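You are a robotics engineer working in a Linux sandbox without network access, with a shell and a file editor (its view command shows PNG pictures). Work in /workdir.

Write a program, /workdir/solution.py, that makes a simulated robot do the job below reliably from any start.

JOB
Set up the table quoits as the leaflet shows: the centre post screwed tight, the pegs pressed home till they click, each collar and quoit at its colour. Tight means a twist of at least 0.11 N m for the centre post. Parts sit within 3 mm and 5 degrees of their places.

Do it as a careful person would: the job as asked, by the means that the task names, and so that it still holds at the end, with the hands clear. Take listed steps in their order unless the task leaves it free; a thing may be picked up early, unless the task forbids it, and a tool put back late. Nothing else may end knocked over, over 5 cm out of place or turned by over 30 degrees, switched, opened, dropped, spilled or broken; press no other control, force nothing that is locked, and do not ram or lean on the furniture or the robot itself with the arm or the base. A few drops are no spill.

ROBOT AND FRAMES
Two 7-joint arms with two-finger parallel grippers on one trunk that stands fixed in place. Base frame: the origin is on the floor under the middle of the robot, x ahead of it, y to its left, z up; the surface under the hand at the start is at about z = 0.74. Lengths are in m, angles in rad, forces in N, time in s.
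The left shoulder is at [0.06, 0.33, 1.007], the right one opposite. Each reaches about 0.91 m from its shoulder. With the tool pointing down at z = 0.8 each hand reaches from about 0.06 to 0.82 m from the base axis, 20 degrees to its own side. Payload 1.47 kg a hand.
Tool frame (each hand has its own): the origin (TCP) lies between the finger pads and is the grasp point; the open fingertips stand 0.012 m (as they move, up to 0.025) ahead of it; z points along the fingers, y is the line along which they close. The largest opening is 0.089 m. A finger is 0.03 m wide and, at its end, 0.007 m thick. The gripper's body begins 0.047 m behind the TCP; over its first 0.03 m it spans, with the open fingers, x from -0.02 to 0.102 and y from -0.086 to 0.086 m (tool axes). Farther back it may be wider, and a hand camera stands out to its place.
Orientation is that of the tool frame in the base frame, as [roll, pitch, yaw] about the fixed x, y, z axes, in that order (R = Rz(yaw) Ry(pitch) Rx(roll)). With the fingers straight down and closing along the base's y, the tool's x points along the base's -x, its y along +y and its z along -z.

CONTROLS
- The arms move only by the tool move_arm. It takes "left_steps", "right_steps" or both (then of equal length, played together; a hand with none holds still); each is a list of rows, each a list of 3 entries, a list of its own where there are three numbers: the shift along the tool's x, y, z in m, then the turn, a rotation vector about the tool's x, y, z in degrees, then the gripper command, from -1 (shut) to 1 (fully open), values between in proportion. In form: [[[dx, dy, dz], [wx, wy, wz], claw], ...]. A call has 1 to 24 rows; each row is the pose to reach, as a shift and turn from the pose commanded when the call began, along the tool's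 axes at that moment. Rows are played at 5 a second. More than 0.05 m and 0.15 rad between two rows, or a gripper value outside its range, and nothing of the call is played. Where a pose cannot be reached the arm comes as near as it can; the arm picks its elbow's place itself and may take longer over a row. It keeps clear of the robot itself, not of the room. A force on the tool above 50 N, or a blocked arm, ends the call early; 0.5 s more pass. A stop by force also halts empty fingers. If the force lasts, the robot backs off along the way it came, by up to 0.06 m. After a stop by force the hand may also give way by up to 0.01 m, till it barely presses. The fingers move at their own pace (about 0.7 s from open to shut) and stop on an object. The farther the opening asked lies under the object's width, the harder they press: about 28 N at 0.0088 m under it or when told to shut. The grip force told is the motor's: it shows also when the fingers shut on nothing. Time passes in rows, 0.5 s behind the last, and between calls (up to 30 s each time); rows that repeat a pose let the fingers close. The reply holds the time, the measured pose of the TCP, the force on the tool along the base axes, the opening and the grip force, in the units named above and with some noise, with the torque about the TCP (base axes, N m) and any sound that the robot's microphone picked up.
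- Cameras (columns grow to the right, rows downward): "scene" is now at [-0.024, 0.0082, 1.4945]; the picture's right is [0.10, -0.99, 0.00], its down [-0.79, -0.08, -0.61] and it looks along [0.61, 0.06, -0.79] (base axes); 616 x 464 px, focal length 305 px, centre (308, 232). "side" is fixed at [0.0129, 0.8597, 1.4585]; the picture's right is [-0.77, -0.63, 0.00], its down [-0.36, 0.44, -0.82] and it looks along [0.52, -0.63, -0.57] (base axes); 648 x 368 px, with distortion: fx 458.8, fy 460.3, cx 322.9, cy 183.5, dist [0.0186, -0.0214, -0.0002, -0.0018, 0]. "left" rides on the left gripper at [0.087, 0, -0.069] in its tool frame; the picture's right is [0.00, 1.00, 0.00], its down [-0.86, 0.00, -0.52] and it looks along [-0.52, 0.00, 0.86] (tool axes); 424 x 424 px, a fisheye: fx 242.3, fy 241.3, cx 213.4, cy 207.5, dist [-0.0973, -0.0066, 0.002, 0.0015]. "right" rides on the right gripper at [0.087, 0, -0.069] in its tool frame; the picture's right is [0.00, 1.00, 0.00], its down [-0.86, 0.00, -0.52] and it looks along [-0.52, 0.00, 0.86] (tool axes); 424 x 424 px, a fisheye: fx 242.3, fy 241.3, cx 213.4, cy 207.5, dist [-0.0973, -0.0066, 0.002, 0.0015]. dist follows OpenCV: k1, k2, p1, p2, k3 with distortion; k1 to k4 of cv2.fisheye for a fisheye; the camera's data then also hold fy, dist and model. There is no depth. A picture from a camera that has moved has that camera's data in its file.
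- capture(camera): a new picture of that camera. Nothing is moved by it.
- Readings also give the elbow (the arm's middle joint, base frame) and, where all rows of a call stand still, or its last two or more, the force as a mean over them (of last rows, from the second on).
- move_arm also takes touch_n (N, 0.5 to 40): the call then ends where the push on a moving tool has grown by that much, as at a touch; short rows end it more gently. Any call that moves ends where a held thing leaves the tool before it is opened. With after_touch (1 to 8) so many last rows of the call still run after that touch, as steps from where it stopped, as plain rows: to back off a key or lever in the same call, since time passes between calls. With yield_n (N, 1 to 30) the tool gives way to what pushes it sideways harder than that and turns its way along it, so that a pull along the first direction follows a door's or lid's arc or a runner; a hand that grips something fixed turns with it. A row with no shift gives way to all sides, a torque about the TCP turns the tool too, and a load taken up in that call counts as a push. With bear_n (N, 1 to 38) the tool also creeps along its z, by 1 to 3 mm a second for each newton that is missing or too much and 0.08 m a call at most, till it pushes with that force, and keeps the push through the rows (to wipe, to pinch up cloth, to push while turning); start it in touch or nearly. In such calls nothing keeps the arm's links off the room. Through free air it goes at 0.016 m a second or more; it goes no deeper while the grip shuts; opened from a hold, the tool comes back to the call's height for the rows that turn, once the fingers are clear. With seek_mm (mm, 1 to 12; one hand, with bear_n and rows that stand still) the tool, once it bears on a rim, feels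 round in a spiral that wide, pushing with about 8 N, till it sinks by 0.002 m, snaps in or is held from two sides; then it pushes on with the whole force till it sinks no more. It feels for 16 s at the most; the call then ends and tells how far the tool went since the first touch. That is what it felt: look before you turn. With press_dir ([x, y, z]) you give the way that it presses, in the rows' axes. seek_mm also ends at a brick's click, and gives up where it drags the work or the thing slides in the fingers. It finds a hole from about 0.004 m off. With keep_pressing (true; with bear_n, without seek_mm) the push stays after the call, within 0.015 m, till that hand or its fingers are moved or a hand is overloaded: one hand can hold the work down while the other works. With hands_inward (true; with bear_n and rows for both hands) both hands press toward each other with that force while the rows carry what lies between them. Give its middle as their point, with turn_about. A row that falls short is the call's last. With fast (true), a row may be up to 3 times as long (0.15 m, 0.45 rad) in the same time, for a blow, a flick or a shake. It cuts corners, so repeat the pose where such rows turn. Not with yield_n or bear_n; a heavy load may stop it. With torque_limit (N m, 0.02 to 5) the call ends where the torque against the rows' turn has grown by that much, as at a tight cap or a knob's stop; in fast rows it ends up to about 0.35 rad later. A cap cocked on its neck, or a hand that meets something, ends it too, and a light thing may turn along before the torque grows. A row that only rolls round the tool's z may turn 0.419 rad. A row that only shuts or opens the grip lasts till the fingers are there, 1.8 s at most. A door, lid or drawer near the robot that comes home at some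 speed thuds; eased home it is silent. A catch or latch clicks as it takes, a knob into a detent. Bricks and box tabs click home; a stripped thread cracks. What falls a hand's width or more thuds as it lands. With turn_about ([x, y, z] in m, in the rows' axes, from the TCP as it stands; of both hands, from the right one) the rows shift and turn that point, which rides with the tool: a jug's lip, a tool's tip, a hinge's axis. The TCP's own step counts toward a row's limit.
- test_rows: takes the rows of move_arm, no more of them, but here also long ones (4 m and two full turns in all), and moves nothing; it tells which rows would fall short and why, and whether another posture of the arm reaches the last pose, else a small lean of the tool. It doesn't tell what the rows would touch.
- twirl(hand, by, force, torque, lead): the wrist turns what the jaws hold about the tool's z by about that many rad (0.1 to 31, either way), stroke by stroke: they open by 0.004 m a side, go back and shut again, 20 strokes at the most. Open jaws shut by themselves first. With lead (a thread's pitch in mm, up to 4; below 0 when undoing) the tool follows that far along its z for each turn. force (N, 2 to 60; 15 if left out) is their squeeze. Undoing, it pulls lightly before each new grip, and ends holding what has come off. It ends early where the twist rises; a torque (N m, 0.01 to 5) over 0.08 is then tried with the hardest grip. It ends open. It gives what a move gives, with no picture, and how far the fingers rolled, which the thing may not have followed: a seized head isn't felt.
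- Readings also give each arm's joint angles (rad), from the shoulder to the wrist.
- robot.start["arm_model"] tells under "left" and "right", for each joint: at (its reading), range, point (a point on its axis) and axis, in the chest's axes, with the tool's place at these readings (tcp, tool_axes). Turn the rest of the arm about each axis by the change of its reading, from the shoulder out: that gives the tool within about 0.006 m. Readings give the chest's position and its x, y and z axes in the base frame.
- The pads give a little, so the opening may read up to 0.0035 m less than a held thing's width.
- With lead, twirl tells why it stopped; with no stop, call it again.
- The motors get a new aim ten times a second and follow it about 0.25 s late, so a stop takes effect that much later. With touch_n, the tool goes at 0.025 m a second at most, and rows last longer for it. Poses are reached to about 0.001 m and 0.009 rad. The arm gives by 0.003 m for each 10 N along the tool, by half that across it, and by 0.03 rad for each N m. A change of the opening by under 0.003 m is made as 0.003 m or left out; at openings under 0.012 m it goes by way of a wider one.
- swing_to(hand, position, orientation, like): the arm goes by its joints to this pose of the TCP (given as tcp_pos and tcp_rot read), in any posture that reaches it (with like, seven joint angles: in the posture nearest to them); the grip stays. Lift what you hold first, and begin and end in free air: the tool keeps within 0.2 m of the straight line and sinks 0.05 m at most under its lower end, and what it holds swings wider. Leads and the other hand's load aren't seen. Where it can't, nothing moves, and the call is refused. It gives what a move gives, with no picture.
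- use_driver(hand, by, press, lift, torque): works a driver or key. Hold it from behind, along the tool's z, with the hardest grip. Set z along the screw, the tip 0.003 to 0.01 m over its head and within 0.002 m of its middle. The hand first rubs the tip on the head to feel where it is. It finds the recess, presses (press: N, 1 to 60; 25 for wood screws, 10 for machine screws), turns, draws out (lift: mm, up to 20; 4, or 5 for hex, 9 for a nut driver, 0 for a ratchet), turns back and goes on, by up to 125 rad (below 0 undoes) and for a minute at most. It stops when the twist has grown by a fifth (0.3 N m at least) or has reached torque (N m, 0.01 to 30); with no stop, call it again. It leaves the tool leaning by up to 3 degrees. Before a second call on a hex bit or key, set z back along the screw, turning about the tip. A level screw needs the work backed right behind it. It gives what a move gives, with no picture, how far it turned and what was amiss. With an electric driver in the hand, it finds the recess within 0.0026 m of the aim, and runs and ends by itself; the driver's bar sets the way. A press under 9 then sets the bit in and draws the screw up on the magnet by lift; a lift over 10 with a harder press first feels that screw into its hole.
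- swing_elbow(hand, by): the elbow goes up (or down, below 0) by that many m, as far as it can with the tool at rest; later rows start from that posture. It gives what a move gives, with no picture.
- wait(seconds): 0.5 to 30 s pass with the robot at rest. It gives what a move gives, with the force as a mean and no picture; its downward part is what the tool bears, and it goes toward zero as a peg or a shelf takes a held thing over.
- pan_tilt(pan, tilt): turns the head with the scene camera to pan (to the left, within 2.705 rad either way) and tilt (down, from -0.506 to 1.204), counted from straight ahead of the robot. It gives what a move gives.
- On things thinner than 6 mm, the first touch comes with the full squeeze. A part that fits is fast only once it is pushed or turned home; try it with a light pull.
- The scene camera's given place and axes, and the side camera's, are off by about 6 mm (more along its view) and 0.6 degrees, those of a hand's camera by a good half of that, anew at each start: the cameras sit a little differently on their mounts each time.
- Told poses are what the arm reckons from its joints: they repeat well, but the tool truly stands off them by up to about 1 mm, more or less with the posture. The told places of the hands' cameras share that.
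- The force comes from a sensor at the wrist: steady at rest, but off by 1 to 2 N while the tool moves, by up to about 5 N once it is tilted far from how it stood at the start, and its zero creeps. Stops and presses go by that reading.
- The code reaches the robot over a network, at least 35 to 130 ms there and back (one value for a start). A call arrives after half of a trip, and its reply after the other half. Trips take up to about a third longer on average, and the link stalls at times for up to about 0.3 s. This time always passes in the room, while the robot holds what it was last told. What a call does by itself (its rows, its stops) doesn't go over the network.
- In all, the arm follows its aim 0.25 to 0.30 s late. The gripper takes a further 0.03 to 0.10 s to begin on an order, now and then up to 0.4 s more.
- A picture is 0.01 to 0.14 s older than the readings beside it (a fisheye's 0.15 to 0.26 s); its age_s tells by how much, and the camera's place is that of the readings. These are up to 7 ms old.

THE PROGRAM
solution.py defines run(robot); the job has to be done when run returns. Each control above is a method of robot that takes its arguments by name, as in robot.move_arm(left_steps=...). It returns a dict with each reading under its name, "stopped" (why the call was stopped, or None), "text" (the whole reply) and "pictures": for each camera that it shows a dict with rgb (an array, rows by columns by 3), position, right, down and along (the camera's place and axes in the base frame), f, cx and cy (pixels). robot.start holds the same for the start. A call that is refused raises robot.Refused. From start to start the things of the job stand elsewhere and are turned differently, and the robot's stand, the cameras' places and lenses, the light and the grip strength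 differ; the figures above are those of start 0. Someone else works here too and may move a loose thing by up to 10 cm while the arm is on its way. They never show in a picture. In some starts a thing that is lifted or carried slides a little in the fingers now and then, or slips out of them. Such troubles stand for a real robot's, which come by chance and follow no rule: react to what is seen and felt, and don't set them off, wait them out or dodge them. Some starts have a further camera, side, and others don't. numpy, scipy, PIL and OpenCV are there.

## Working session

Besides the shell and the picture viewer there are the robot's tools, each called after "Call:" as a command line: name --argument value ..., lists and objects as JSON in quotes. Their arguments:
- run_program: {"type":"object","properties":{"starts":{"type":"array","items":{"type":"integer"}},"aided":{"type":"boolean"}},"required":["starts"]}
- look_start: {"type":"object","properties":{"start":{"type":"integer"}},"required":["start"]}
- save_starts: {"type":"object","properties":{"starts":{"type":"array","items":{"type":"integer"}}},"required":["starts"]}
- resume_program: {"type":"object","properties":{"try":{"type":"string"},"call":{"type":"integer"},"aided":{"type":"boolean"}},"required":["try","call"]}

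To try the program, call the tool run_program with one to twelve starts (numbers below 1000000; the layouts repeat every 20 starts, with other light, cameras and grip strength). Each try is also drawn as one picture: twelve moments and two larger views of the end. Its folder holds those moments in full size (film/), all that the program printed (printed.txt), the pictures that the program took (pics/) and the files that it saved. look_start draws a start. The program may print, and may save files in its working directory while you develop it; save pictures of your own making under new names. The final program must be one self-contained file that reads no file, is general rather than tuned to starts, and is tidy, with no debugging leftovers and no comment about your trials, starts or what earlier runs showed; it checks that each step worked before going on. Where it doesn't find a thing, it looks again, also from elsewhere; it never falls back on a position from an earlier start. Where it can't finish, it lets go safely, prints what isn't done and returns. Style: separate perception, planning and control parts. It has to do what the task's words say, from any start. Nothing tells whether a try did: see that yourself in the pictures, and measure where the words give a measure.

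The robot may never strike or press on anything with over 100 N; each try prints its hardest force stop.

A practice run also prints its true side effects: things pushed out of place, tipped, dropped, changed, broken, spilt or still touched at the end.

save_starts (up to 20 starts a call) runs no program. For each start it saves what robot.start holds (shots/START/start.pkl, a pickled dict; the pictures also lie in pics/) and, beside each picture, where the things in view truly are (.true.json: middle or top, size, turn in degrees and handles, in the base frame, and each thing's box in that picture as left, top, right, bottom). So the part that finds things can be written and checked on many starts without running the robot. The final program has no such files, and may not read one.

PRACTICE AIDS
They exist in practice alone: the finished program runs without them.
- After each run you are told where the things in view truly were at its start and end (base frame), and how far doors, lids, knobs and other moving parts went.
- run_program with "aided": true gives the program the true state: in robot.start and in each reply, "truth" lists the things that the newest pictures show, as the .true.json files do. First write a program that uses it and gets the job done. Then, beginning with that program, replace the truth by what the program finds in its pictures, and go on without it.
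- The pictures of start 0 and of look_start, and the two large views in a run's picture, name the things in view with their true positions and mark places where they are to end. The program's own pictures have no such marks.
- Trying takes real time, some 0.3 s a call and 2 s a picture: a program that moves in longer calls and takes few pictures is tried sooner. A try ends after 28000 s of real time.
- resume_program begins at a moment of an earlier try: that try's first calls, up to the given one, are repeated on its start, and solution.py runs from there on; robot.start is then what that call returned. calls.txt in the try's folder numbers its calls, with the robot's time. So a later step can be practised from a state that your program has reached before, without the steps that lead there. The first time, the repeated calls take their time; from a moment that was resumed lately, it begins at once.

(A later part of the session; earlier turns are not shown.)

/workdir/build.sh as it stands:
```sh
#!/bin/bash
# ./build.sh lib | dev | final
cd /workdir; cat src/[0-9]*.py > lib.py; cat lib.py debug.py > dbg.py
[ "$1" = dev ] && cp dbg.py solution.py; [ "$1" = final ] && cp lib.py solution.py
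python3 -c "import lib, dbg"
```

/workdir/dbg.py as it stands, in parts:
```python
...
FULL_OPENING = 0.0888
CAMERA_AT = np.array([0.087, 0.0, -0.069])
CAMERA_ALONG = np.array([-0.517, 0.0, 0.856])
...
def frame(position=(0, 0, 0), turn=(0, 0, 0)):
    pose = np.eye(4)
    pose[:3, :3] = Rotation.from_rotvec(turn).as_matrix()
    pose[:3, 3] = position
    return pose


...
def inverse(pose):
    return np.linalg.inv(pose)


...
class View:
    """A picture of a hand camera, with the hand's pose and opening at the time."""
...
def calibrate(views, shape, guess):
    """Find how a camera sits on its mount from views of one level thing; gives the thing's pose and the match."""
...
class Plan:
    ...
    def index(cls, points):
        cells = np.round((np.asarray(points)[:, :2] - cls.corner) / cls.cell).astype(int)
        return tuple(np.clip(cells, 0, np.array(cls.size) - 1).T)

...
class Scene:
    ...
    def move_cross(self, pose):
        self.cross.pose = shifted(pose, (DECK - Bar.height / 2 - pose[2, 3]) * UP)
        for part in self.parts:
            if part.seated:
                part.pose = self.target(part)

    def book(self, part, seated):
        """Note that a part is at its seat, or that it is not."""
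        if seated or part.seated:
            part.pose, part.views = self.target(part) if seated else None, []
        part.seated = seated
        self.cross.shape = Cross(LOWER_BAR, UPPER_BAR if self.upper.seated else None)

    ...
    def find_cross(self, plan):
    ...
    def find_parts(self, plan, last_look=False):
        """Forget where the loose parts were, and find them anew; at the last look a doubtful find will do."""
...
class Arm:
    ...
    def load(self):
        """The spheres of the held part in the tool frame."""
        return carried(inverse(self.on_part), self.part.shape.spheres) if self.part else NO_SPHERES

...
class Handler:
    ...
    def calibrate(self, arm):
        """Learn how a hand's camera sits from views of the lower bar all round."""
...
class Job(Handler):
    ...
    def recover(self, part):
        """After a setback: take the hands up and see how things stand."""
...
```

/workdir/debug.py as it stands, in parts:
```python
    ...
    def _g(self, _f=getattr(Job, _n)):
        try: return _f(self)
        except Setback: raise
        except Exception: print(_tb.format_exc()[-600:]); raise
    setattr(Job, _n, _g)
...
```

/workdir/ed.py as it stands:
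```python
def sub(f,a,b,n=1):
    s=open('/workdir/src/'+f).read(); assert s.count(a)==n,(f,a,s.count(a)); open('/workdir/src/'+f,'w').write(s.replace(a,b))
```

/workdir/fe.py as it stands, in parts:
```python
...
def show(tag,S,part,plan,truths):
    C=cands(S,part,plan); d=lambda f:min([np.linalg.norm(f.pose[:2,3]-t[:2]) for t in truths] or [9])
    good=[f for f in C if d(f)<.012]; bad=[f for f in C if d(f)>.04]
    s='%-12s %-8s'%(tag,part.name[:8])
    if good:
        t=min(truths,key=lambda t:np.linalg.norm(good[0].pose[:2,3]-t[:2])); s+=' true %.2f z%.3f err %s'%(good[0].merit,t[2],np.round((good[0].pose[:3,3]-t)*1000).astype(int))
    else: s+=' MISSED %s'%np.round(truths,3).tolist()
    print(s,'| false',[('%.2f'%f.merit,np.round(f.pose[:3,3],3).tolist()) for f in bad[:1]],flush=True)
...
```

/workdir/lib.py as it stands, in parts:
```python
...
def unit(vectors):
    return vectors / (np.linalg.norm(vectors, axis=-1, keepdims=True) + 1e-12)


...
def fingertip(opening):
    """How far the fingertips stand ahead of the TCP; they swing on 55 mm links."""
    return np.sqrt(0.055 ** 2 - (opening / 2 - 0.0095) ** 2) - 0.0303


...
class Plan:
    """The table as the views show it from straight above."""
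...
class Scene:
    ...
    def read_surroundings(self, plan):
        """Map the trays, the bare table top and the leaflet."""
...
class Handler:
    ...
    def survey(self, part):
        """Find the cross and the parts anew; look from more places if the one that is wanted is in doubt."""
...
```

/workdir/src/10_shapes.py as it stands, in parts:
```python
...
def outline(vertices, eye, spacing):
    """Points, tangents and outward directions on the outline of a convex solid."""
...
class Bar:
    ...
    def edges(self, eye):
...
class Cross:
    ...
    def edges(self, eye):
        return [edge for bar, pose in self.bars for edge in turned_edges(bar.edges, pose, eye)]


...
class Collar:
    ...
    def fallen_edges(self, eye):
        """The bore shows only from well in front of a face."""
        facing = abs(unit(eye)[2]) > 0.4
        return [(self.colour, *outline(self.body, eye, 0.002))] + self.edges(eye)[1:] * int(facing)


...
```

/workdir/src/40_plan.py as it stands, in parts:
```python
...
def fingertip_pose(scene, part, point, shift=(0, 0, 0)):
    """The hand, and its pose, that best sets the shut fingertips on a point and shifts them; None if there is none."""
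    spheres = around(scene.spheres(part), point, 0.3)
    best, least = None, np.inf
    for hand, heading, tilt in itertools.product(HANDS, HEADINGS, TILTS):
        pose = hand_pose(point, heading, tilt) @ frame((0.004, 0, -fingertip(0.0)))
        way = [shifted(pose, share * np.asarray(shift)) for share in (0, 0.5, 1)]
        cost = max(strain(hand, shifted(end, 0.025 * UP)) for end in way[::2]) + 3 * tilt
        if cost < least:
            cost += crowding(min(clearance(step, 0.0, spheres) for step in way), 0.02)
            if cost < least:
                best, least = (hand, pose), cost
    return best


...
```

```bash
cd /workdir && python3 - <<'E'
from ed import sub
sub('10_shapes.py','''        """The bore shows only from well in front of a face."""
        facing = abs(unit(eye)[2]) > 0.4
        return [(self.colour, *outline(self.body, eye, 0.002))] + self.edges(eye)[1:] * int(facing)
''','''        """The bore shows only from well in front of a face."""
        body, bore = (self.colour, *outline(self.body, eye, 0.002)), self.edges(eye)[1]
        return [body, bore] if abs(unit(eye)[2]) > 0.4 else [body]
''')
E
./build.sh lib; cat > /tmp/c.py <<'E'
import sys; sys.path.insert(0,'/workdir')
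from fe import *
seen=set(); racks={}
for f in sorted(os.listdir('/workdir/surv')):
    f=f[:-4]; S,vs,T,first=survey(f)
    for p in S.collars:
        ts=[np.array(t['centre']) for t in T if t['name']==p.name and 50<t['tilt']<130]
        key=(f[:6],str(np.round(ts,2)))
        if ts and key not in seen:
            seen.add(key); S.first_views=first; P=Plan(vs); S.read_surroundings(P); show(f,S,p,P,ts)
E
time python3 /tmp/c.py; python3 fe.py new
```

```text
023_51_0262  white co MISSED [[0.345, 1.612, 0.013]] | false []
024_56_0364  yellow c true 0.98 z0.753 err [1 2 1] | false []
029_102      peg for  true 0.51 z0.770 err [1 1 0] | false [('0.36', [0.714, 0.168, 0.767])]
029_102      peg for  true 0.56 z0.770 err [1 0 0] | false [('0.42', [0.713, 0.168, 0.767])]
029_102      peg for  true 0.48 z0.770 err [1 1 0] | false [('0.40', [0.713, 0.168, 0.767])]
real	1m19.532s
user	1m10.767s
sys	0m2.557s
```

```bash
cd /workdir && cat > /tmp/probe_state.py <<'E'


import glob, json
from PIL import Image
def _bearings(self):
    T2C = frame(CAMERA_AT); a = unit(CAMERA_ALONG); T2C[:3, :3] = np.column_stack([(0, 1, 0), np.cross(a, (0, 1, 0)), a])
    L = []
    for n in sorted(glob.glob('/workdir/runs/%s/pics/*.png' % _RUN)):
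        if n.split('/')[-1].startswith('000') or len(L) >= 17: continue
        h = n[:-4].split('_')[-1]; p = json.load(open(n[:-4] + '.json')); p['rgb'] = np.array(Image.open(n).convert('RGB'))
        v = View(p, self.arms[h].camera, np.eye(4), FULL_OPENING); v.tool = v.told @ inverse(T2C); L.append(v)
    S = self.scene; S.find_cross(Plan(L[:7])); S.read_surroundings(Plan(L[:7]))
    for vs in (L[7:12], L[12:17]):
        m, p, match = calibrate(vs, S.cross.shape, S.cross.pose); vs[0].camera.mount = m; S.move_cross(p)
    P = Plan(L[:7]); S.read_surroundings(P); S.find_parts(P)
    for p in S.parts[:_SEATED]: S.book(p, True); p.fast = isinstance(p.shape, Stick)
    self.recover(S.parts[_SEATED])
Job.get_bearings = _bearings
_ring0 = Job.thread_ring
def _ring(self, ring):
    if self.scene.parts.index(ring) > _SEATED + _MORE: raise RuntimeError('probe over')
    _ring0(self, ring)
Job.thread_ring = _ring
E
cat > mkprobe.sh <<'E'
#!/bin/bash
# mkprobe.sh RUN SEATED MORE
cd /workdir; ./build.sh lib; (cat dbg.py; echo "_RUN, _SEATED, _MORE = '$1', $2, $3"; cat /tmp/probe_state.py) > solution.py
E
chmod +x mkprobe.sh; for r in 86:470 88:549 89:368; do s=${r%:*}; c=${r#*:}; echo "== $s"; awk -v a=$((c-6)) -v b=$((c+3)) '$1>=a && $1<=b' runs/032_start$s/trace.txt | cut -c1-170; sed -n "$((c-1)),$((c+2))p" runs/032_start$s/calls.txt | cut -c1-120; ls runs/032_start$s/pics/*.png | sed -n '1,5p;19,23p' | xargs -n1 basename | tr '\n' ' '; done; ./mkprobe.sh 032_start86 12 0
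```

```text
== 86
464 t870      . l  [0.4009, -0.208, 0.7664] F [-1.4, -0.1, 0.1] Tz 0.0 w 0.058 
465 t872   INHAND green quoit [-1.3 -0.2 -1.1 -0.6] F [-1.0, 0.3, -0.2]
466 t872   held green quoit [0. 0. 0.] 0.95 0.94 /109 true [-1.3 -0.2 -1.1 -0.6] at [ 0.4  -0.21  0.79 -0.17  0.01 -0.2 ]
469 t880      . l  [0.6869, 0.1001, 0.8801] F [-1.6, 0.3, 0.2] Tz -0.01 w 0.0 
469 t880 DROPPED green quoit [0.6527 0.0634 0.8808]
469 t880 SETBACK test drop of the green quoit
470 t881      . l  [0.6857, 0.0999, 0.8802] F [-1.4, 0.2, -0.3] Tz 0.0 w 0.012 
472 t887 SURVEY green quoit
469 880.0 s move_arm
470 881.0 s move_arm
471 882.4 s move_arm
472 886.9 s move_arm
000_left.png 000_right.png 000_scene.png 000_side.png 010_right.png 052_right.png 054_right.png 057_right.png 062_left.png 066_left.png == 88
543 t1100      . l  [0.5455, 0.4692, 0.7735] F [0.2, -0.9, 1.0] Tz 0.01 w 0.0267 
544 t1102   INHAND white collar [-0.2 -0.3  0.6 -0.1] F [0.4, -0.8, 0.7]
545 t1102   held white collar [ 0. -0.  0.] 0.45 0.50 /56 true [-0.2 -0.3  0.6 -0.1] at [ 0.55  0.47  0.79  0.35  0.   -0.  ]
548 t1109      . l  [0.601, 0.1037, 0.8837] F [0.4, -0.9, 0.8] Tz 0.02 w 0.0 
548 t1109 DROPPED white collar [0.5972 0.1281 0.8835]
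548 t1109 SETBACK test drop of the white collar
549 t1110      . l  [0.6009, 0.1036, 0.8837] F [0.5, -0.8, 0.8] Tz 0.01 w 0.012 
550 t1114 SURVEY white collar
548 1109.1 s move_arm
549 1110.1 s move_arm
550 1114.3 s move_arm
551 1117.9 s move_arm
000_left.png 000_right.png 000_scene.png 000_side.png 010_right.png 052_right.png 054_right.png 057_right.png 063_left.png 066_left.png == 89
362 t642      . l  [0.5741, 0.229, 0.7738] F [-0.1, -0.2, 0.3] Tz 0.01 w 0.0284 
363 t643   INHAND yellow collar [-0.2 -0.2  0.2 -0.3] F [0.0, 0.0, -0.2]
364 t643   held yellow collar [0. 0. 0.] 0.97 0.97 /58 true [-0.2 -0.2  0.2 -0.3] at [ 0.57  0.23  0.79 -0.17 -0.01 -0.  ]
366 t648      . l  [0.5145, 0.0546, 0.8836] F [0.1, 0.0, -0.2] Tz 0.01 w 0.0344 ['heard: thud']
367 t649      . l  [0.5143, 0.0543, 0.8839] F [0.2, -0.2, 0.1] Tz 0.0 w 0.0 
367 t649 DROPPED yellow collar [0.5145 0.0543 0.8838]
367 t649 SETBACK test drop of the yellow collar
368 t650      . l  [0.5143, 0.0544, 0.8839] F [0.2, -0.2, 0.0] Tz 0.0 w 0.012 
370 t658      . swing left [-0.564, -0.4, -0.023, 2.34, -0.003, 1.194, -0.586] 
370 t658 SURVEY yellow collar
367 648.6 s move_arm
368 649.6 s move_arm
369 653.9 s move_arm
370 657.6 s swing_to
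000_left.png 000_right.png 000_scene.png 000_side.png 011_right.png 052_right.png 054_right.png 057_right.png 062_left.png 066_left.png 
```

Call:
resume_program --try "032_start86" --call 470 --aided true

```text
start 86: the program ran to its end; ended at 1096 s after 83 calls; force stops 0; side effects: none; picture: runs/033_start86/film.png
truly, at the start (base frame, m): lower cross bar middle [0.605, 0.1, 0.757], turned -90.0 degrees; upper cross bar middle [0.475, 0.415, 0.758], turned -90.0 degrees; red collar middle [0.56, 0.361, 0.754], turned -90.0 degrees; red quoit middle [0.64, -0.392, 0.745], turned 91.0 degrees; blue collar middle [0.506, 0.595, 0.746], turned 39.0 degrees; blue quoit middle [0.495, -0.104, 0.753], turned 24.0 degrees; yellow collar middle [0.604, 0.307, 0.754], turned 150.0 degrees; yellow quoit middle [0.603, -0.231, 0.753], turned 3.0 degrees; green collar middle [0.56, 0.415, 0.754], turned -90.0 degrees; green quoit middle [0.404, -0.208, 0.75], turned -126.0 degrees; white collar middle [0.56, 0.469, 0.754], turned -90.0 degrees; white quoit middle [0.589, -0.102, 0.753], turned 37.0 degrees; centre post middle [0.645, 0.31, 0.79], turned -90.0 degrees; peg middle [0.645, 0.515, 0.788], turned -90.0 degrees; peg middle [0.645, 0.465, 0.788], turned -90.0 degrees; peg middle [0.645, 0.415, 0.788], turned -90.0 degrees
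truly, at the end (base frame, m): lower cross bar middle [0.596, 0.105, 0.757], turned -94.0 degrees; upper cross bar middle [0.596, 0.105, 0.75], turned -4.0 degrees; red collar middle [0.602, 0.195, 0.767], turned -103.0 degrees; red quoit middle [0.64, -0.392, 0.745], turned 91.0 degrees; blue collar middle [0.59, 0.016, 0.767], turned -23.0 degrees; blue quoit middle [0.591, 0.015, 0.766], turned 31.0 degrees; yellow collar middle [0.506, 0.111, 0.766], turned 133.0 degrees; yellow quoit middle [0.603, -0.231, 0.753], turned 3.0 degrees; green collar middle [0.686, 0.1, 0.766], turned -164.0 degrees; green quoit middle [0.686, 0.1, 0.765], turned -132.0 degrees; white collar middle [0.595, 0.105, 0.766], turned -132.0 degrees; white quoit middle [0.589, -0.102, 0.753], turned 37.0 degrees; centre post middle [0.596, 0.105, 0.802], turned -130.0 degrees; peg middle [0.506, 0.111, 0.785], turned -134.0 degrees; peg middle [0.602, 0.195, 0.785], turned -72.0 degrees; peg middle [0.685, 0.1, 0.785], turned -163.0 degrees
Setback while trying to put on the green quoit: the fingertips touched something above the green quoit.
Traceback (most recent call last):
  File "solution.py", line 2236, in _g
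    try: return _f(self)
                ~~^^^^^^
  File "solution.py", line 2087, in work
    action(part)
    ~~~~~~^^^^^^
  File "solution.py", line 2269, in _ring
    if self.scene.parts.index(ring) > _SEATED + _MORE: raise RuntimeError('probe over')
                                                       ^^^^^^^^^^^^^^^^^^^^^^^^^^^^^^^^
RuntimeError: probe over

Stopped: probe over.
Not done: put on the yellow quoit; put on the red quoit; put on the white quoit.
calls 83 t 1096.0 cpu 46
```

```bash
cd /workdir; cut -c1-190 runs/033_start86/trace.txt | grep -v 'seated\|found [wry]' | head -70
```

```text
0 t0   cross True [0.6053 0.099  0.75  ] y0.2 l0.0 m0.90/181 
0 t0   leaflet [ 0.7942 -0.0749  0.74  ] [0.9022 0.3888 1.02  ] trays 0.142
0 t0   calib 5 [ 0.2 -0.2 -7.4] [-3.2  0.1  2.2] [0.6054 0.1002 0.75  ] y0.1 l0.0 0.88 
0 t0   calib 5 [-0.1  0.2  2.4] [-1.  -5.3 -0.2] [0.6051 0.1002 0.75  ] y-0.1 l0.0 0.95 
0 t0   leaflet [ 0.8024 -0.084   0.74  ] [0.9024 0.3787 1.02  ] trays 0.143
0 t0   found upper bar [0.4753 0.4159 0.758 ] y-89.9 l0.0 
0 t0   found centre post [0.6454 0.3099 0.7894] y0.0 l0.0 
0 t0   found peg for blue [0.6459 0.3649 0.7874] y0.0 l0.2 
0 t0   found peg for green [0.6456 0.4156 0.7873] y-0.0 l0.0 
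0 t0   found peg for yellow [0.6454 0.4658 0.7876] y-0.0 l0.0 
0 t0   found peg for red [0.6454 0.5156 0.7877] y-0.0 l0.1 
0 t0   found blue collar [0.5069 0.596  0.7465] y0.0 l0.0 
0 t0   found green collar [0.5604 0.4159 0.7545] y-0.0 l0.0 
0 t0   found blue quoit [ 0.495  -0.103   0.7535] y-0.0 l0.0 
0 t0   found green quoit [ 0.4041 -0.2073  0.7501] y0.0 l11.1 
0 t0   dt 10.2
2 t904 SURVEY green quoit
8 t918      . swing right [-0.559, -0.396, -0.019, 2.334, -0.01, 1.203, -0.576] 
18 t934   cross True [0.5964 0.105  0.75  ] y-3.6 l0.0 m0.88/286 | err [ 0.4 -0.  -0. ] y-94.0 T0
18 t934   leaflet [ 0.7993 -0.1443  0.74  ] [0.9073 0.3195 1.02  ] trays 0.142
18 t934   found green quoit [0.6407 0.0478 0.7455] y-0.0 l0.0 | err [-0.3 -0.2  0.5] y-139.0 T0
18 t934   dt 0.4
18 t934   transfer green quoit None dt 1.2
18 t934 RELAY green quoit
18 t934 DRAG green quoit
20 t949      . l {'touch_n': 3} [0.6443, 0.0507, 0.7734] F [-1.1, 0.2, 0.2] Tz 0.0 w 0.0 ['stopped in row 8 (left hand): the force on the tool changed by as much as was asked; the commanded 
20 t949 SETBACK the fingertips touched something above the green quoit
21 t950      . l  [0.6445, 0.0505, 0.7738] F [-1.5, -0.1, 1.1] Tz -0.01 w 0.012 
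23 t957 SURVEY green quoit
38 t986   cross True [0.5969 0.104  0.75  ] y-3.6 l0.0 m0.88/286 | err [ 0.9 -1.  -0. ] y-94.0 T0
38 t986   leaflet [ 0.8019 -0.0787  0.74  ] [0.9019 0.384  1.02  ] trays 0.143
38 t986   found green quoit [0.6439 0.0488 0.7455] y-0.0 l0.0 | err [-0.1 -1.2  0.5] y-139.0 T0
38 t986   dt 0.4
38 t986   transfer green quoit None dt 1.2
38 t986 RELAY green quoit
38 t986 DRAG green quoit
40 t1004      . swing left [-0.569, -0.394, -0.014, 2.33, -0.002, 1.206, -0.578] 
42 t1012      . l {'touch_n': 3} [0.6462, 0.05, 0.7656] F [-1.8, 0.1, 0.3] Tz 0.0 w 0.0 
43 t1015      . l {'touch_n': 12} [0.6777, 0.0183, 0.7658] F [-1.7, 0.0, 0.2] Tz 0.0 w 0.0 
44 t1017 SURVEY green quoit
52 t1038      . swing right [-0.569, -0.391, -0.009, 2.33, -0.009, 1.204, -0.576] 
62 t1054   cross True [0.5969 0.1047 0.75  ] y-3.5 l0.0 m0.90/287 | err [ 0.9 -0.3 -0. ] y-94.0 T0
62 t1054   leaflet [ 0.8031 -0.123   0.74  ] [0.9031 0.3396 1.02  ] trays 0.143
62 t1054   found green quoit [0.6759 0.0222 0.7455] y-0.0 l0.0 | err [ 0.9 -0.8  0.5] y-149.0 T0
62 t1054   dt 0.4
62 t1054   transfer green quoit ('left', array([ 0.676,  0.022,  0.762, -0.698, -0.   ,  0.   ]), 0.071, np.float64(0.03)) dt 0.3
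62 t1054 FETCH green quoit
62 t1054   transfer green quoit ('left', array([ 0.676,  0.022,  0.762, -0.698, -0.   ,  0.   ]), 0.071, np.float64(0.03)) dt 0.2
64 t1064   track green quoit True [0.6761 0.0226 0.7455] y-0.0 l0.0 m1.00/360 3 | err [ 1.1 -0.4  0.5] y-149.0 T0
64 t1064   transfer green quoit ('left', array([ 0.676,  0.023,  0.762, -0.698, -0.   , -0.   ]), 0.071, np.float64(0.04)) dt 0.1
65 t1066      . l  [0.6758, 0.0219, 0.8768] F [-1.6, 0.3, 0.3] Tz -0.01 w 0.0708 
67 t1068   track green quoit True [0.676  0.0229 0.7455] y0.0 l0.0 m0.99/360 3 | err [ 1.  -0.1  0.5] y-149.0 T0
69 t1072      . l {'touch_n': 4} [0.676, 0.0231, 0.7623] F [-1.6, 0.0, 0.1] Tz 0.0 w 0.0708 
70 t1073      . l  [0.676, 0.0231, 0.7625] F [-1.6, 0.1, 0.0] Tz -0.01 w 0.0564 
71 t1074   INHAND green quoit [-0.8  0.5 -0.3 -0.1] F [-1.8, 0.0, -0.2]
72 t1074   held green quoit [ 0. -0.  0.] 0.96 0.96 /106 true [-0.8  0.5 -0.3 -0.1] at [ 0.68  0.02  0.78 -0.7  -0.   -0.  ]
74 t1078   held green quoit [0. 0. 0.] 0.95 0.94 /106 true [-0.8  0.5 -0.3 -0.1] at [ 0.69  0.1   0.88 -0.41 -0.   -0.  ]
74 t1078   cross True [0.5966 0.1055 0.75  ] y-3.5 l0.0 m0.94/143 | err [ 0.6  0.5 -0. ] y-94.0 T0
77 t1084      . l {'touch_n': 4} [0.6865, 0.0997, 0.7824] F [-1.2, -0.3, 1.7] Tz 0.01 w 0.0564 
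78 t1085      . l  [0.6862, 0.1001, 0.7819] F [-1.2, 0.4, 0.1] Tz 0.0 w 0.0684 
80 t1087   cross True [0.5962 0.1058 0.75  ] y-3.7 l0.0 m0.91/194 | err [ 0.2  0.8 -0. ] y-94.0 T0
83 t1096      . swing left [-0.562, -0.394, -0.016, 2.332, -0.007, 1.201, -0.581] 
```

```bash
cd /workdir && python3 - <<'E'
from ed import sub
sub('40_plan.py','frame((0.004, 0, -fingertip(0.0)))','frame((0.004 if tilt else 0.0, 0, -fingertip(0.0)))')
E
sed -i 's/raise RuntimeError(.probe over.)/raise SystemExit/' /tmp/probe_state.py; sed -i 's/raise SystemExit/raise RuntimeError("probe over")/' /tmp/probe_state.py
sed -i "s/except Exception: print(_tb.format_exc()\[-600:\]); raise/except Exception as e: 'probe over' in str(e) or print(_tb.format_exc()[-600:]); raise/" debug.py
./mkprobe.sh 032_start88 10 0
```

```text
(no output)
```

Call:
resume_program --try "032_start88" --call 549 --aided true

```text
start 88: the program ran to its end; ended at 1277 s after 61 calls; force stops 0; side effects: none; picture: runs/034_start88/film.png
truly, at the start (base frame, m): lower cross bar middle [0.605, 0.1, 0.757], turned -90.0 degrees; upper cross bar middle [0.437, 0.508, 0.758], turned 103.0 degrees; red collar middle [0.537, 0.361, 0.754], turned -95.0 degrees; red quoit middle [0.536, -0.326, 0.753], turned 135.0 degrees; blue collar middle [0.632, 0.609, 0.746], turned -86.0 degrees; blue quoit middle [0.487, -0.121, 0.753], turned 142.0 degrees; yellow collar middle [0.502, 0.286, 0.754], turned -131.0 degrees; yellow quoit middle [0.603, -0.205, 0.753], turned -86.0 degrees; green collar middle [0.542, 0.415, 0.754], turned -95.0 degrees; green quoit middle [0.429, -0.248, 0.753], turned 76.0 degrees; white collar middle [0.546, 0.468, 0.754], turned -95.0 degrees; white quoit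 middle [0.575, -0.104, 0.753], turned 75.0 degrees; centre post middle [0.618, 0.303, 0.79], turned -95.0 degrees; peg middle [0.635, 0.507, 0.788], turned -95.0 degrees; peg middle [0.631, 0.457, 0.788], turned -95.0 degrees; peg middle [0.627, 0.407, 0.788], turned -95.0 degrees
truly, at the end (base frame, m): lower cross bar middle [0.6, 0.105, 0.757], turned -91.0 degrees; upper cross bar middle [0.599, 0.105, 0.75], turned -1.0 degrees; red collar middle [0.602, 0.194, 0.767], turned -105.0 degrees; red quoit middle [0.536, -0.326, 0.753], turned 135.0 degrees; blue collar middle [0.598, 0.014, 0.767], turned -143.0 degrees; blue quoit middle [0.487, -0.121, 0.753], turned 142.0 degrees; yellow collar middle [0.51, 0.107, 0.766], turned -55.0 degrees; yellow quoit middle [0.603, -0.205, 0.753], turned -86.0 degrees; green collar middle [0.689, 0.103, 0.766], turned 83.0 degrees; green quoit middle [0.429, -0.248, 0.753], turned 76.0 degrees; white collar middle [0.6, 0.104, 0.766], turned -156.0 degrees; white quoit middle [0.575, -0.104, 0.753], turned 75.0 degrees; centre post middle [0.6, 0.105, 0.802], turned -150.0 degrees; peg middle [0.602, 0.195, 0.786], turned 69.0 degrees; peg middle [0.509, 0.107, 0.785], turned -175.0 degrees; peg middle [0.689, 0.103, 0.785], turned 155.0 degrees
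Stopped: probe over.
Not done: put on the blue quoit; put on the green quoit; put on the yellow quoit; put on the red quoit; put on the white quoit.
calls 61 t 1276.8 cpu 41
```

```bash
cd /workdir; cut -c1-190 runs/034_start88/trace.txt | grep -v '^0 \|seated\|found [^w]' | head -40; ./mkprobe.sh 032_start89 8 0
```

```text
1 t1132 SURVEY white collar
7 t1146      . swing right [-0.562, -0.393, -0.024, 2.332, -0.005, 1.204, -0.583] 
17 t1162   cross True [0.6009 0.1044 0.75  ] y-0.9 l0.0 m0.89/299 | err [-0.1  1.4 -0. ] y-91.0 T0
17 t1162   leaflet [ 0.7558 -0.1597  0.74  ] [0.8558 0.3029 1.02  ] trays 0.144
17 t1162   found white collar [0.5641 0.1667 0.7543] y161.5 l90.0 | err [0.1 0.7 1.3] y72.0 T90
17 t1162   found white quoit [ 0.5767 -0.1035  0.7535] y-0.0 l0.0 | err [1.7 0.5 0.5] y75.0 T0
17 t1162   dt 8.6
17 t1162   transfer white collar None dt 0.0
17 t1162 RELAY white collar
17 t1162   transfer white collar None dt 0.0
17 t1162   transfer white collar ('left', array([ 0.49 ,  0.01 ,  0.771,  0.785,  0.716, -0.716]), 0.041, np.float64(0.17)) dt 0.6
17 t1162   transfer white collar ('right', array([ 0.558,  0.169,  0.77 ,  2.797, -0.   , -0.   ]), 0.041, np.float64(3.34)) dt 1.5
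17 t1162 FETCH white collar
17 t1162   transfer white collar ('right', array([ 0.558,  0.169,  0.77 ,  2.797, -0.   , -0.   ]), 0.041, np.float64(3.34)) dt 1.5
21 t1191   track white collar True [0.5646 0.1665 0.7543] y162.3 l90.0 m0.77/188 3 | err [0.6 0.5 1.3] y72.0 T90
21 t1191   transfer white collar ('right', array([ 0.558,  0.168,  0.77 ,  2.829, -0.   , -0.   ]), 0.041, np.float64(3.18)) dt 1.0
22 t1194      . r  [0.5582, 0.1693, 0.8817] F [-1.0, 1.2, 0.3] Tz 0.01 w 0.0405 
24 t1196   track white collar True [0.5656 0.1657 0.7543] y159.0 l90.0 m0.57/213 1 | err [ 1.6 -0.3  1.3] y72.0 T90
26 t1200      . r {'touch_n': 4} [0.5599, 0.1683, 0.7696] F [-0.8, 0.9, -0.2] Tz 0.01 w 0.0405 
27 t1201      . r  [0.5599, 0.1683, 0.7697] F [-0.6, 1.0, -0.1] Tz 0.01 w 0.0267 
28 t1202   INHAND white collar [2.  0.  1.3 0. ] F [-0.8, 1.0, 0.3]
29 t1202   held white collar [0. 0. 0.] 0.15 0.38 0.27 /54 true [2.  0.  1.3 0. ] at [ 0.56  0.17  0.79  2.79  0.   -0.  ]
29 t1202 PUT_DOWN
32 t1212   SLIDE white collar [ 0.3 -0.5  0.8  0. ] F [-1.0, 0.5, 0.2]
32 t1212      . r {'touch_n': 4} [0.5025, 0.0268, 0.7701] F [-1.0, 0.5, 0.2] Tz 0.02 w 0.0267 ['stopped in row 10 (right hand): the force on the tool changed by as much as was asked; the com
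33 t1213      . r  [0.5024, 0.0268, 0.7701] F [-0.9, 1.0, 0.0] Tz 0.01 w 0.0387 
34 t1215   transfer white collar ('left', array([ 0.49 ,  0.01 ,  0.771,  0.785,  0.716, -0.716]), 0.041, np.float64(0.17)) dt 0.5
34 t1215 FETCH white collar
34 t1215   transfer white collar ('left', array([ 0.49 ,  0.01 ,  0.771,  0.785,  0.716, -0.716]), 0.041, np.float64(0.17)) dt 0.5
37 t1224      . swing right [-0.564, -0.394, -0.016, 2.332, -0.009, 1.203, -0.571] 
40 t1229   track white collar True [0.5016 0.0205 0.7542] y-135.8 l90.0 m1.00/55 1 | err [-0.4  0.5  1.2] y-45.0 T90
40 t1229   transfer white collar ('left', array([ 0.492,  0.011,  0.771,  0.779,  0.711, -0.72 ]), 0.041, np.float64(0.17)) dt 0.5
41 t1231      . l  [0.4902, 0.0104, 0.8838] F [0.4, -0.8, 0.9] Tz 0.08 w 0.04 
44 t1240   track white collar True [0.5013 0.0201 0.7542] y-132.2 l90.0 m0.88/110 2 | err [-0.7  0.1  1.2] y-45.0 T90
46 t1244      . l {'touch_n': 4} [0.4918, 0.0105, 0.7706] F [0.3, -0.7, 0.9] Tz 0.04 w 0.04 
47 t1245      . l  [0.4919, 0.0105, 0.7707] F [0.3, -0.7, 0.9] Tz 0.04 w 0.0267 
48 t1247   INHAND white collar [-0.7  0.1  1.1 -0. ] F [0.7, -0.6, 0.9]
49 t1247   held white collar [ 0. -0.  0.] 0.22 0.37 /54 true [-0.7  0.1  1.1 -0. ] at [ 0.49  0.01  0.79  0.78  0.71 -0.72]
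54 t1261   held white collar [ 0. -0.  0.] 0.66 0.37 /56 true [-0.7  0.1  1.1 -0. ] at [ 0.6   0.09  0.88 -1.59  0.56 -0.01]
54 t1261   cross True [0.6001 0.1042 0.75  ] y-1.0 l0.0 m0.93/253 | err [-0.9  1.2 -0. ] y-91.0 T0
```

Call:
resume_program --try "032_start89" --call 368 --aided true

```text
start 89: the program ran to its end; ended at 775 s after 53 calls; force stops 0; side effects: none; picture: runs/035_start89/film.png
truly, at the start (base frame, m): lower cross bar middle [0.605, 0.05, 0.757], turned -90.0 degrees; upper cross bar middle [0.581, 0.581, 0.75], turned -2.0 degrees; red collar middle [0.602, 0.336, 0.754], turned 93.0 degrees; red quoit middle [0.633, -0.412, 0.751], turned 126.0 degrees; blue collar middle [0.501, 0.459, 0.754], turned -145.0 degrees; blue quoit middle [0.492, -0.167, 0.753], turned -179.0 degrees; yellow collar middle [0.574, 0.229, 0.754], turned 46.0 degrees; yellow quoit middle [0.611, -0.303, 0.753], turned 124.0 degrees; green collar middle [0.521, 0.358, 0.754], turned -153.0 degrees; green quoit middle [0.489, -0.256, 0.753], turned 17.0 degrees; white collar middle [0.585, 0.403, 0.754], turned -17.0 degrees; white quoit middle [0.622, -0.157, 0.753], turned -77.0 degrees; centre post middle [0.646, 0.253, 0.79], turned -87.0 degrees; peg middle [0.634, 0.457, 0.788], turned -87.0 degrees; peg middle [0.637, 0.407, 0.788], turned -87.0 degrees; peg middle [0.64, 0.357, 0.788], turned -87.0 degrees
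truly, at the end (base frame, m): lower cross bar middle [0.605, 0.053, 0.757], turned -92.0 degrees; upper cross bar middle [0.604, 0.053, 0.75], turned -2.0 degrees; red collar middle [0.602, 0.336, 0.754], turned 93.0 degrees; red quoit middle [0.633, -0.412, 0.751], turned 126.0 degrees; blue collar middle [0.602, -0.036, 0.767], turned 172.0 degrees; blue quoit middle [0.492, -0.167, 0.753], turned -179.0 degrees; yellow collar middle [0.515, 0.055, 0.766], turned 126.0 degrees; yellow quoit middle [0.611, -0.303, 0.753], turned 124.0 degrees; green collar middle [0.694, 0.05, 0.766], turned 90.0 degrees; green quoit middle [0.489, -0.256, 0.753], turned 17.0 degrees; white collar middle [0.585, 0.403, 0.754], turned -17.0 degrees; white quoit middle [0.622, -0.157, 0.753], turned -77.0 degrees; centre post middle [0.605, 0.053, 0.802], turned -126.0 degrees; peg middle [0.515, 0.055, 0.785], turned -130.0 degrees; peg middle [0.694, 0.05, 0.785], turned -158.0 degrees; peg middle [0.607, 0.143, 0.785], turned 30.0 degrees
Stopped: probe over.
Not done: put on the red collar; put on the white collar; put on the blue quoit; put on the green quoit; put on the yellow quoit; put on the red quoit; put on the white quoit.
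calls 53 t 774.6 cpu 31
```

```bash
cd /workdir; ls runs/033_start86 runs/033_start86/film; python3 -c "
from PIL import Image; print(Image.open('runs/033_start86/film.png').size)"; grep -n '#\|"""' src/*.py | cut -d: -f3- | grep -i 'start\|trial\|run \|tried\|test\|debug' | head
```

```text
runs/033_start86:
calls.txt
film
film.png
log.pkl
pics
printed.txt
solution.py
trace.txt

runs/033_start86/film:
00_0s.png
01_30s.png
02_76s.png
03_119s.png
04_177s.png
05_242s.png
06_345s.png
07_426s.png
08_610s.png
09_752s.png
10_1000s.png
11_1096s.png
(1280, 1000)
    """The shortest rotation vector that takes the direction a to b."""
    """The robot, its latest readings, and how many clicks it has heard."""
```

View /workdir/runs/033_start86/film.png

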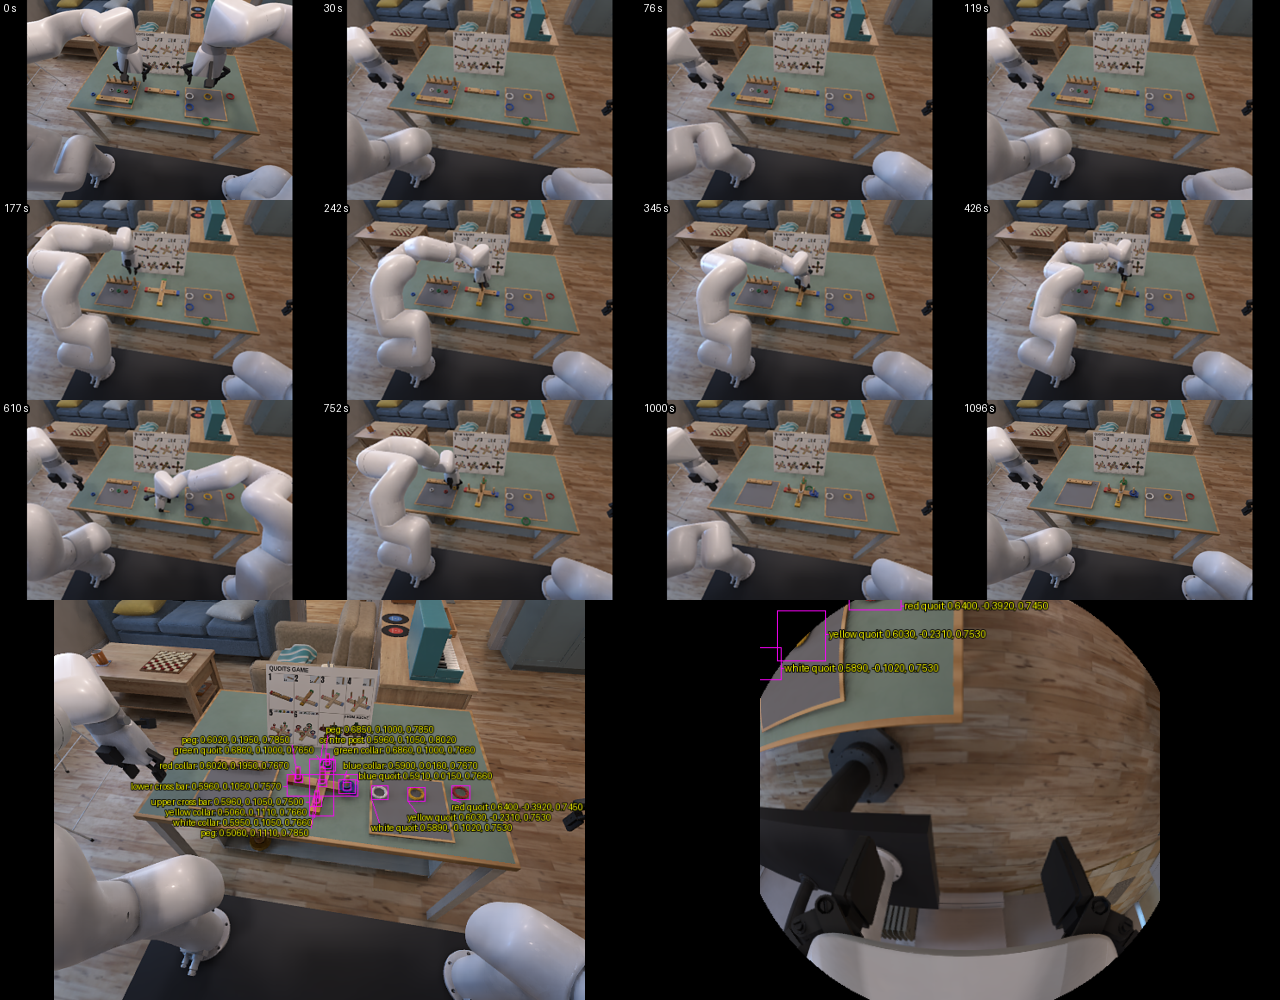

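```bash
cd /workdir && ./build.sh final && cp -r src old/src_036 && cp solution.py old/final_036.py && wc -l solution.py && awk 'length>120' solution.py | wc -l; grep -n 'open(\|truth\|pickle\|import \|print(' solution.py; python3 -m pyflakes solution.py 2>&1 | head -5
cat > chk.py <<'E'
"""chk.py < 'truly, at the end' lines: offsets of the parts from their seats on the cross"""
import re, sys, numpy as np
for l in sys.stdin:
    T = [(n.strip(), np.array(c.split(','), float), float(y)) for n, c, y in re.findall(r'([a-z ]+) middle \[(.*?)\], turned (-?[\d.]+)', l)]
    if not T: continue
    d = {n: (c, y) for n, c, y in T}; o, yaw = d['upper cross bar']; a = np.radians(yaw)
    S = {'blue': (0, -.09), 'green': (.09, 0), 'yellow': (-.09, 0), 'red': (0, .09), 'white': (0, 0)}
    S = {k: o[:2] + np.array([[np.cos(a), -np.sin(a)], [np.sin(a), np.cos(a)]]) @ v for k, v in S.items()}
    print(max((round(1000 * np.linalg.norm(d[k + ' ' + w][0][:2] - S[k]), 1), k, w) for k in S for w in ('collar', 'quoit')), sorted({c[2] for n, c, y in T}))
E
```

```text
2118 solution.py
0
7:import collections
8:import contextlib
9:import itertools
11:import cv2
12:import numpy as np
13:from scipy.spatial.transform import Rotation
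1291:    def is_open(shift):
1299:    shifts = [shift for length in (0.03, 0.045) for shift in circle(length, count=16) if is_open(shift)]
2091:                print("Setback while trying to %s: %s." % (words, setback))
2106:                    print("Setback while taking the %s hand away: %s." % (arm.hand, setback))
2115:        print("Stopped: %s." % reason)
2118:    print("Not done: %s." % "; ".join(left) if left else "The table quoits are set up.")
python3.13: No module named pyflakes
```

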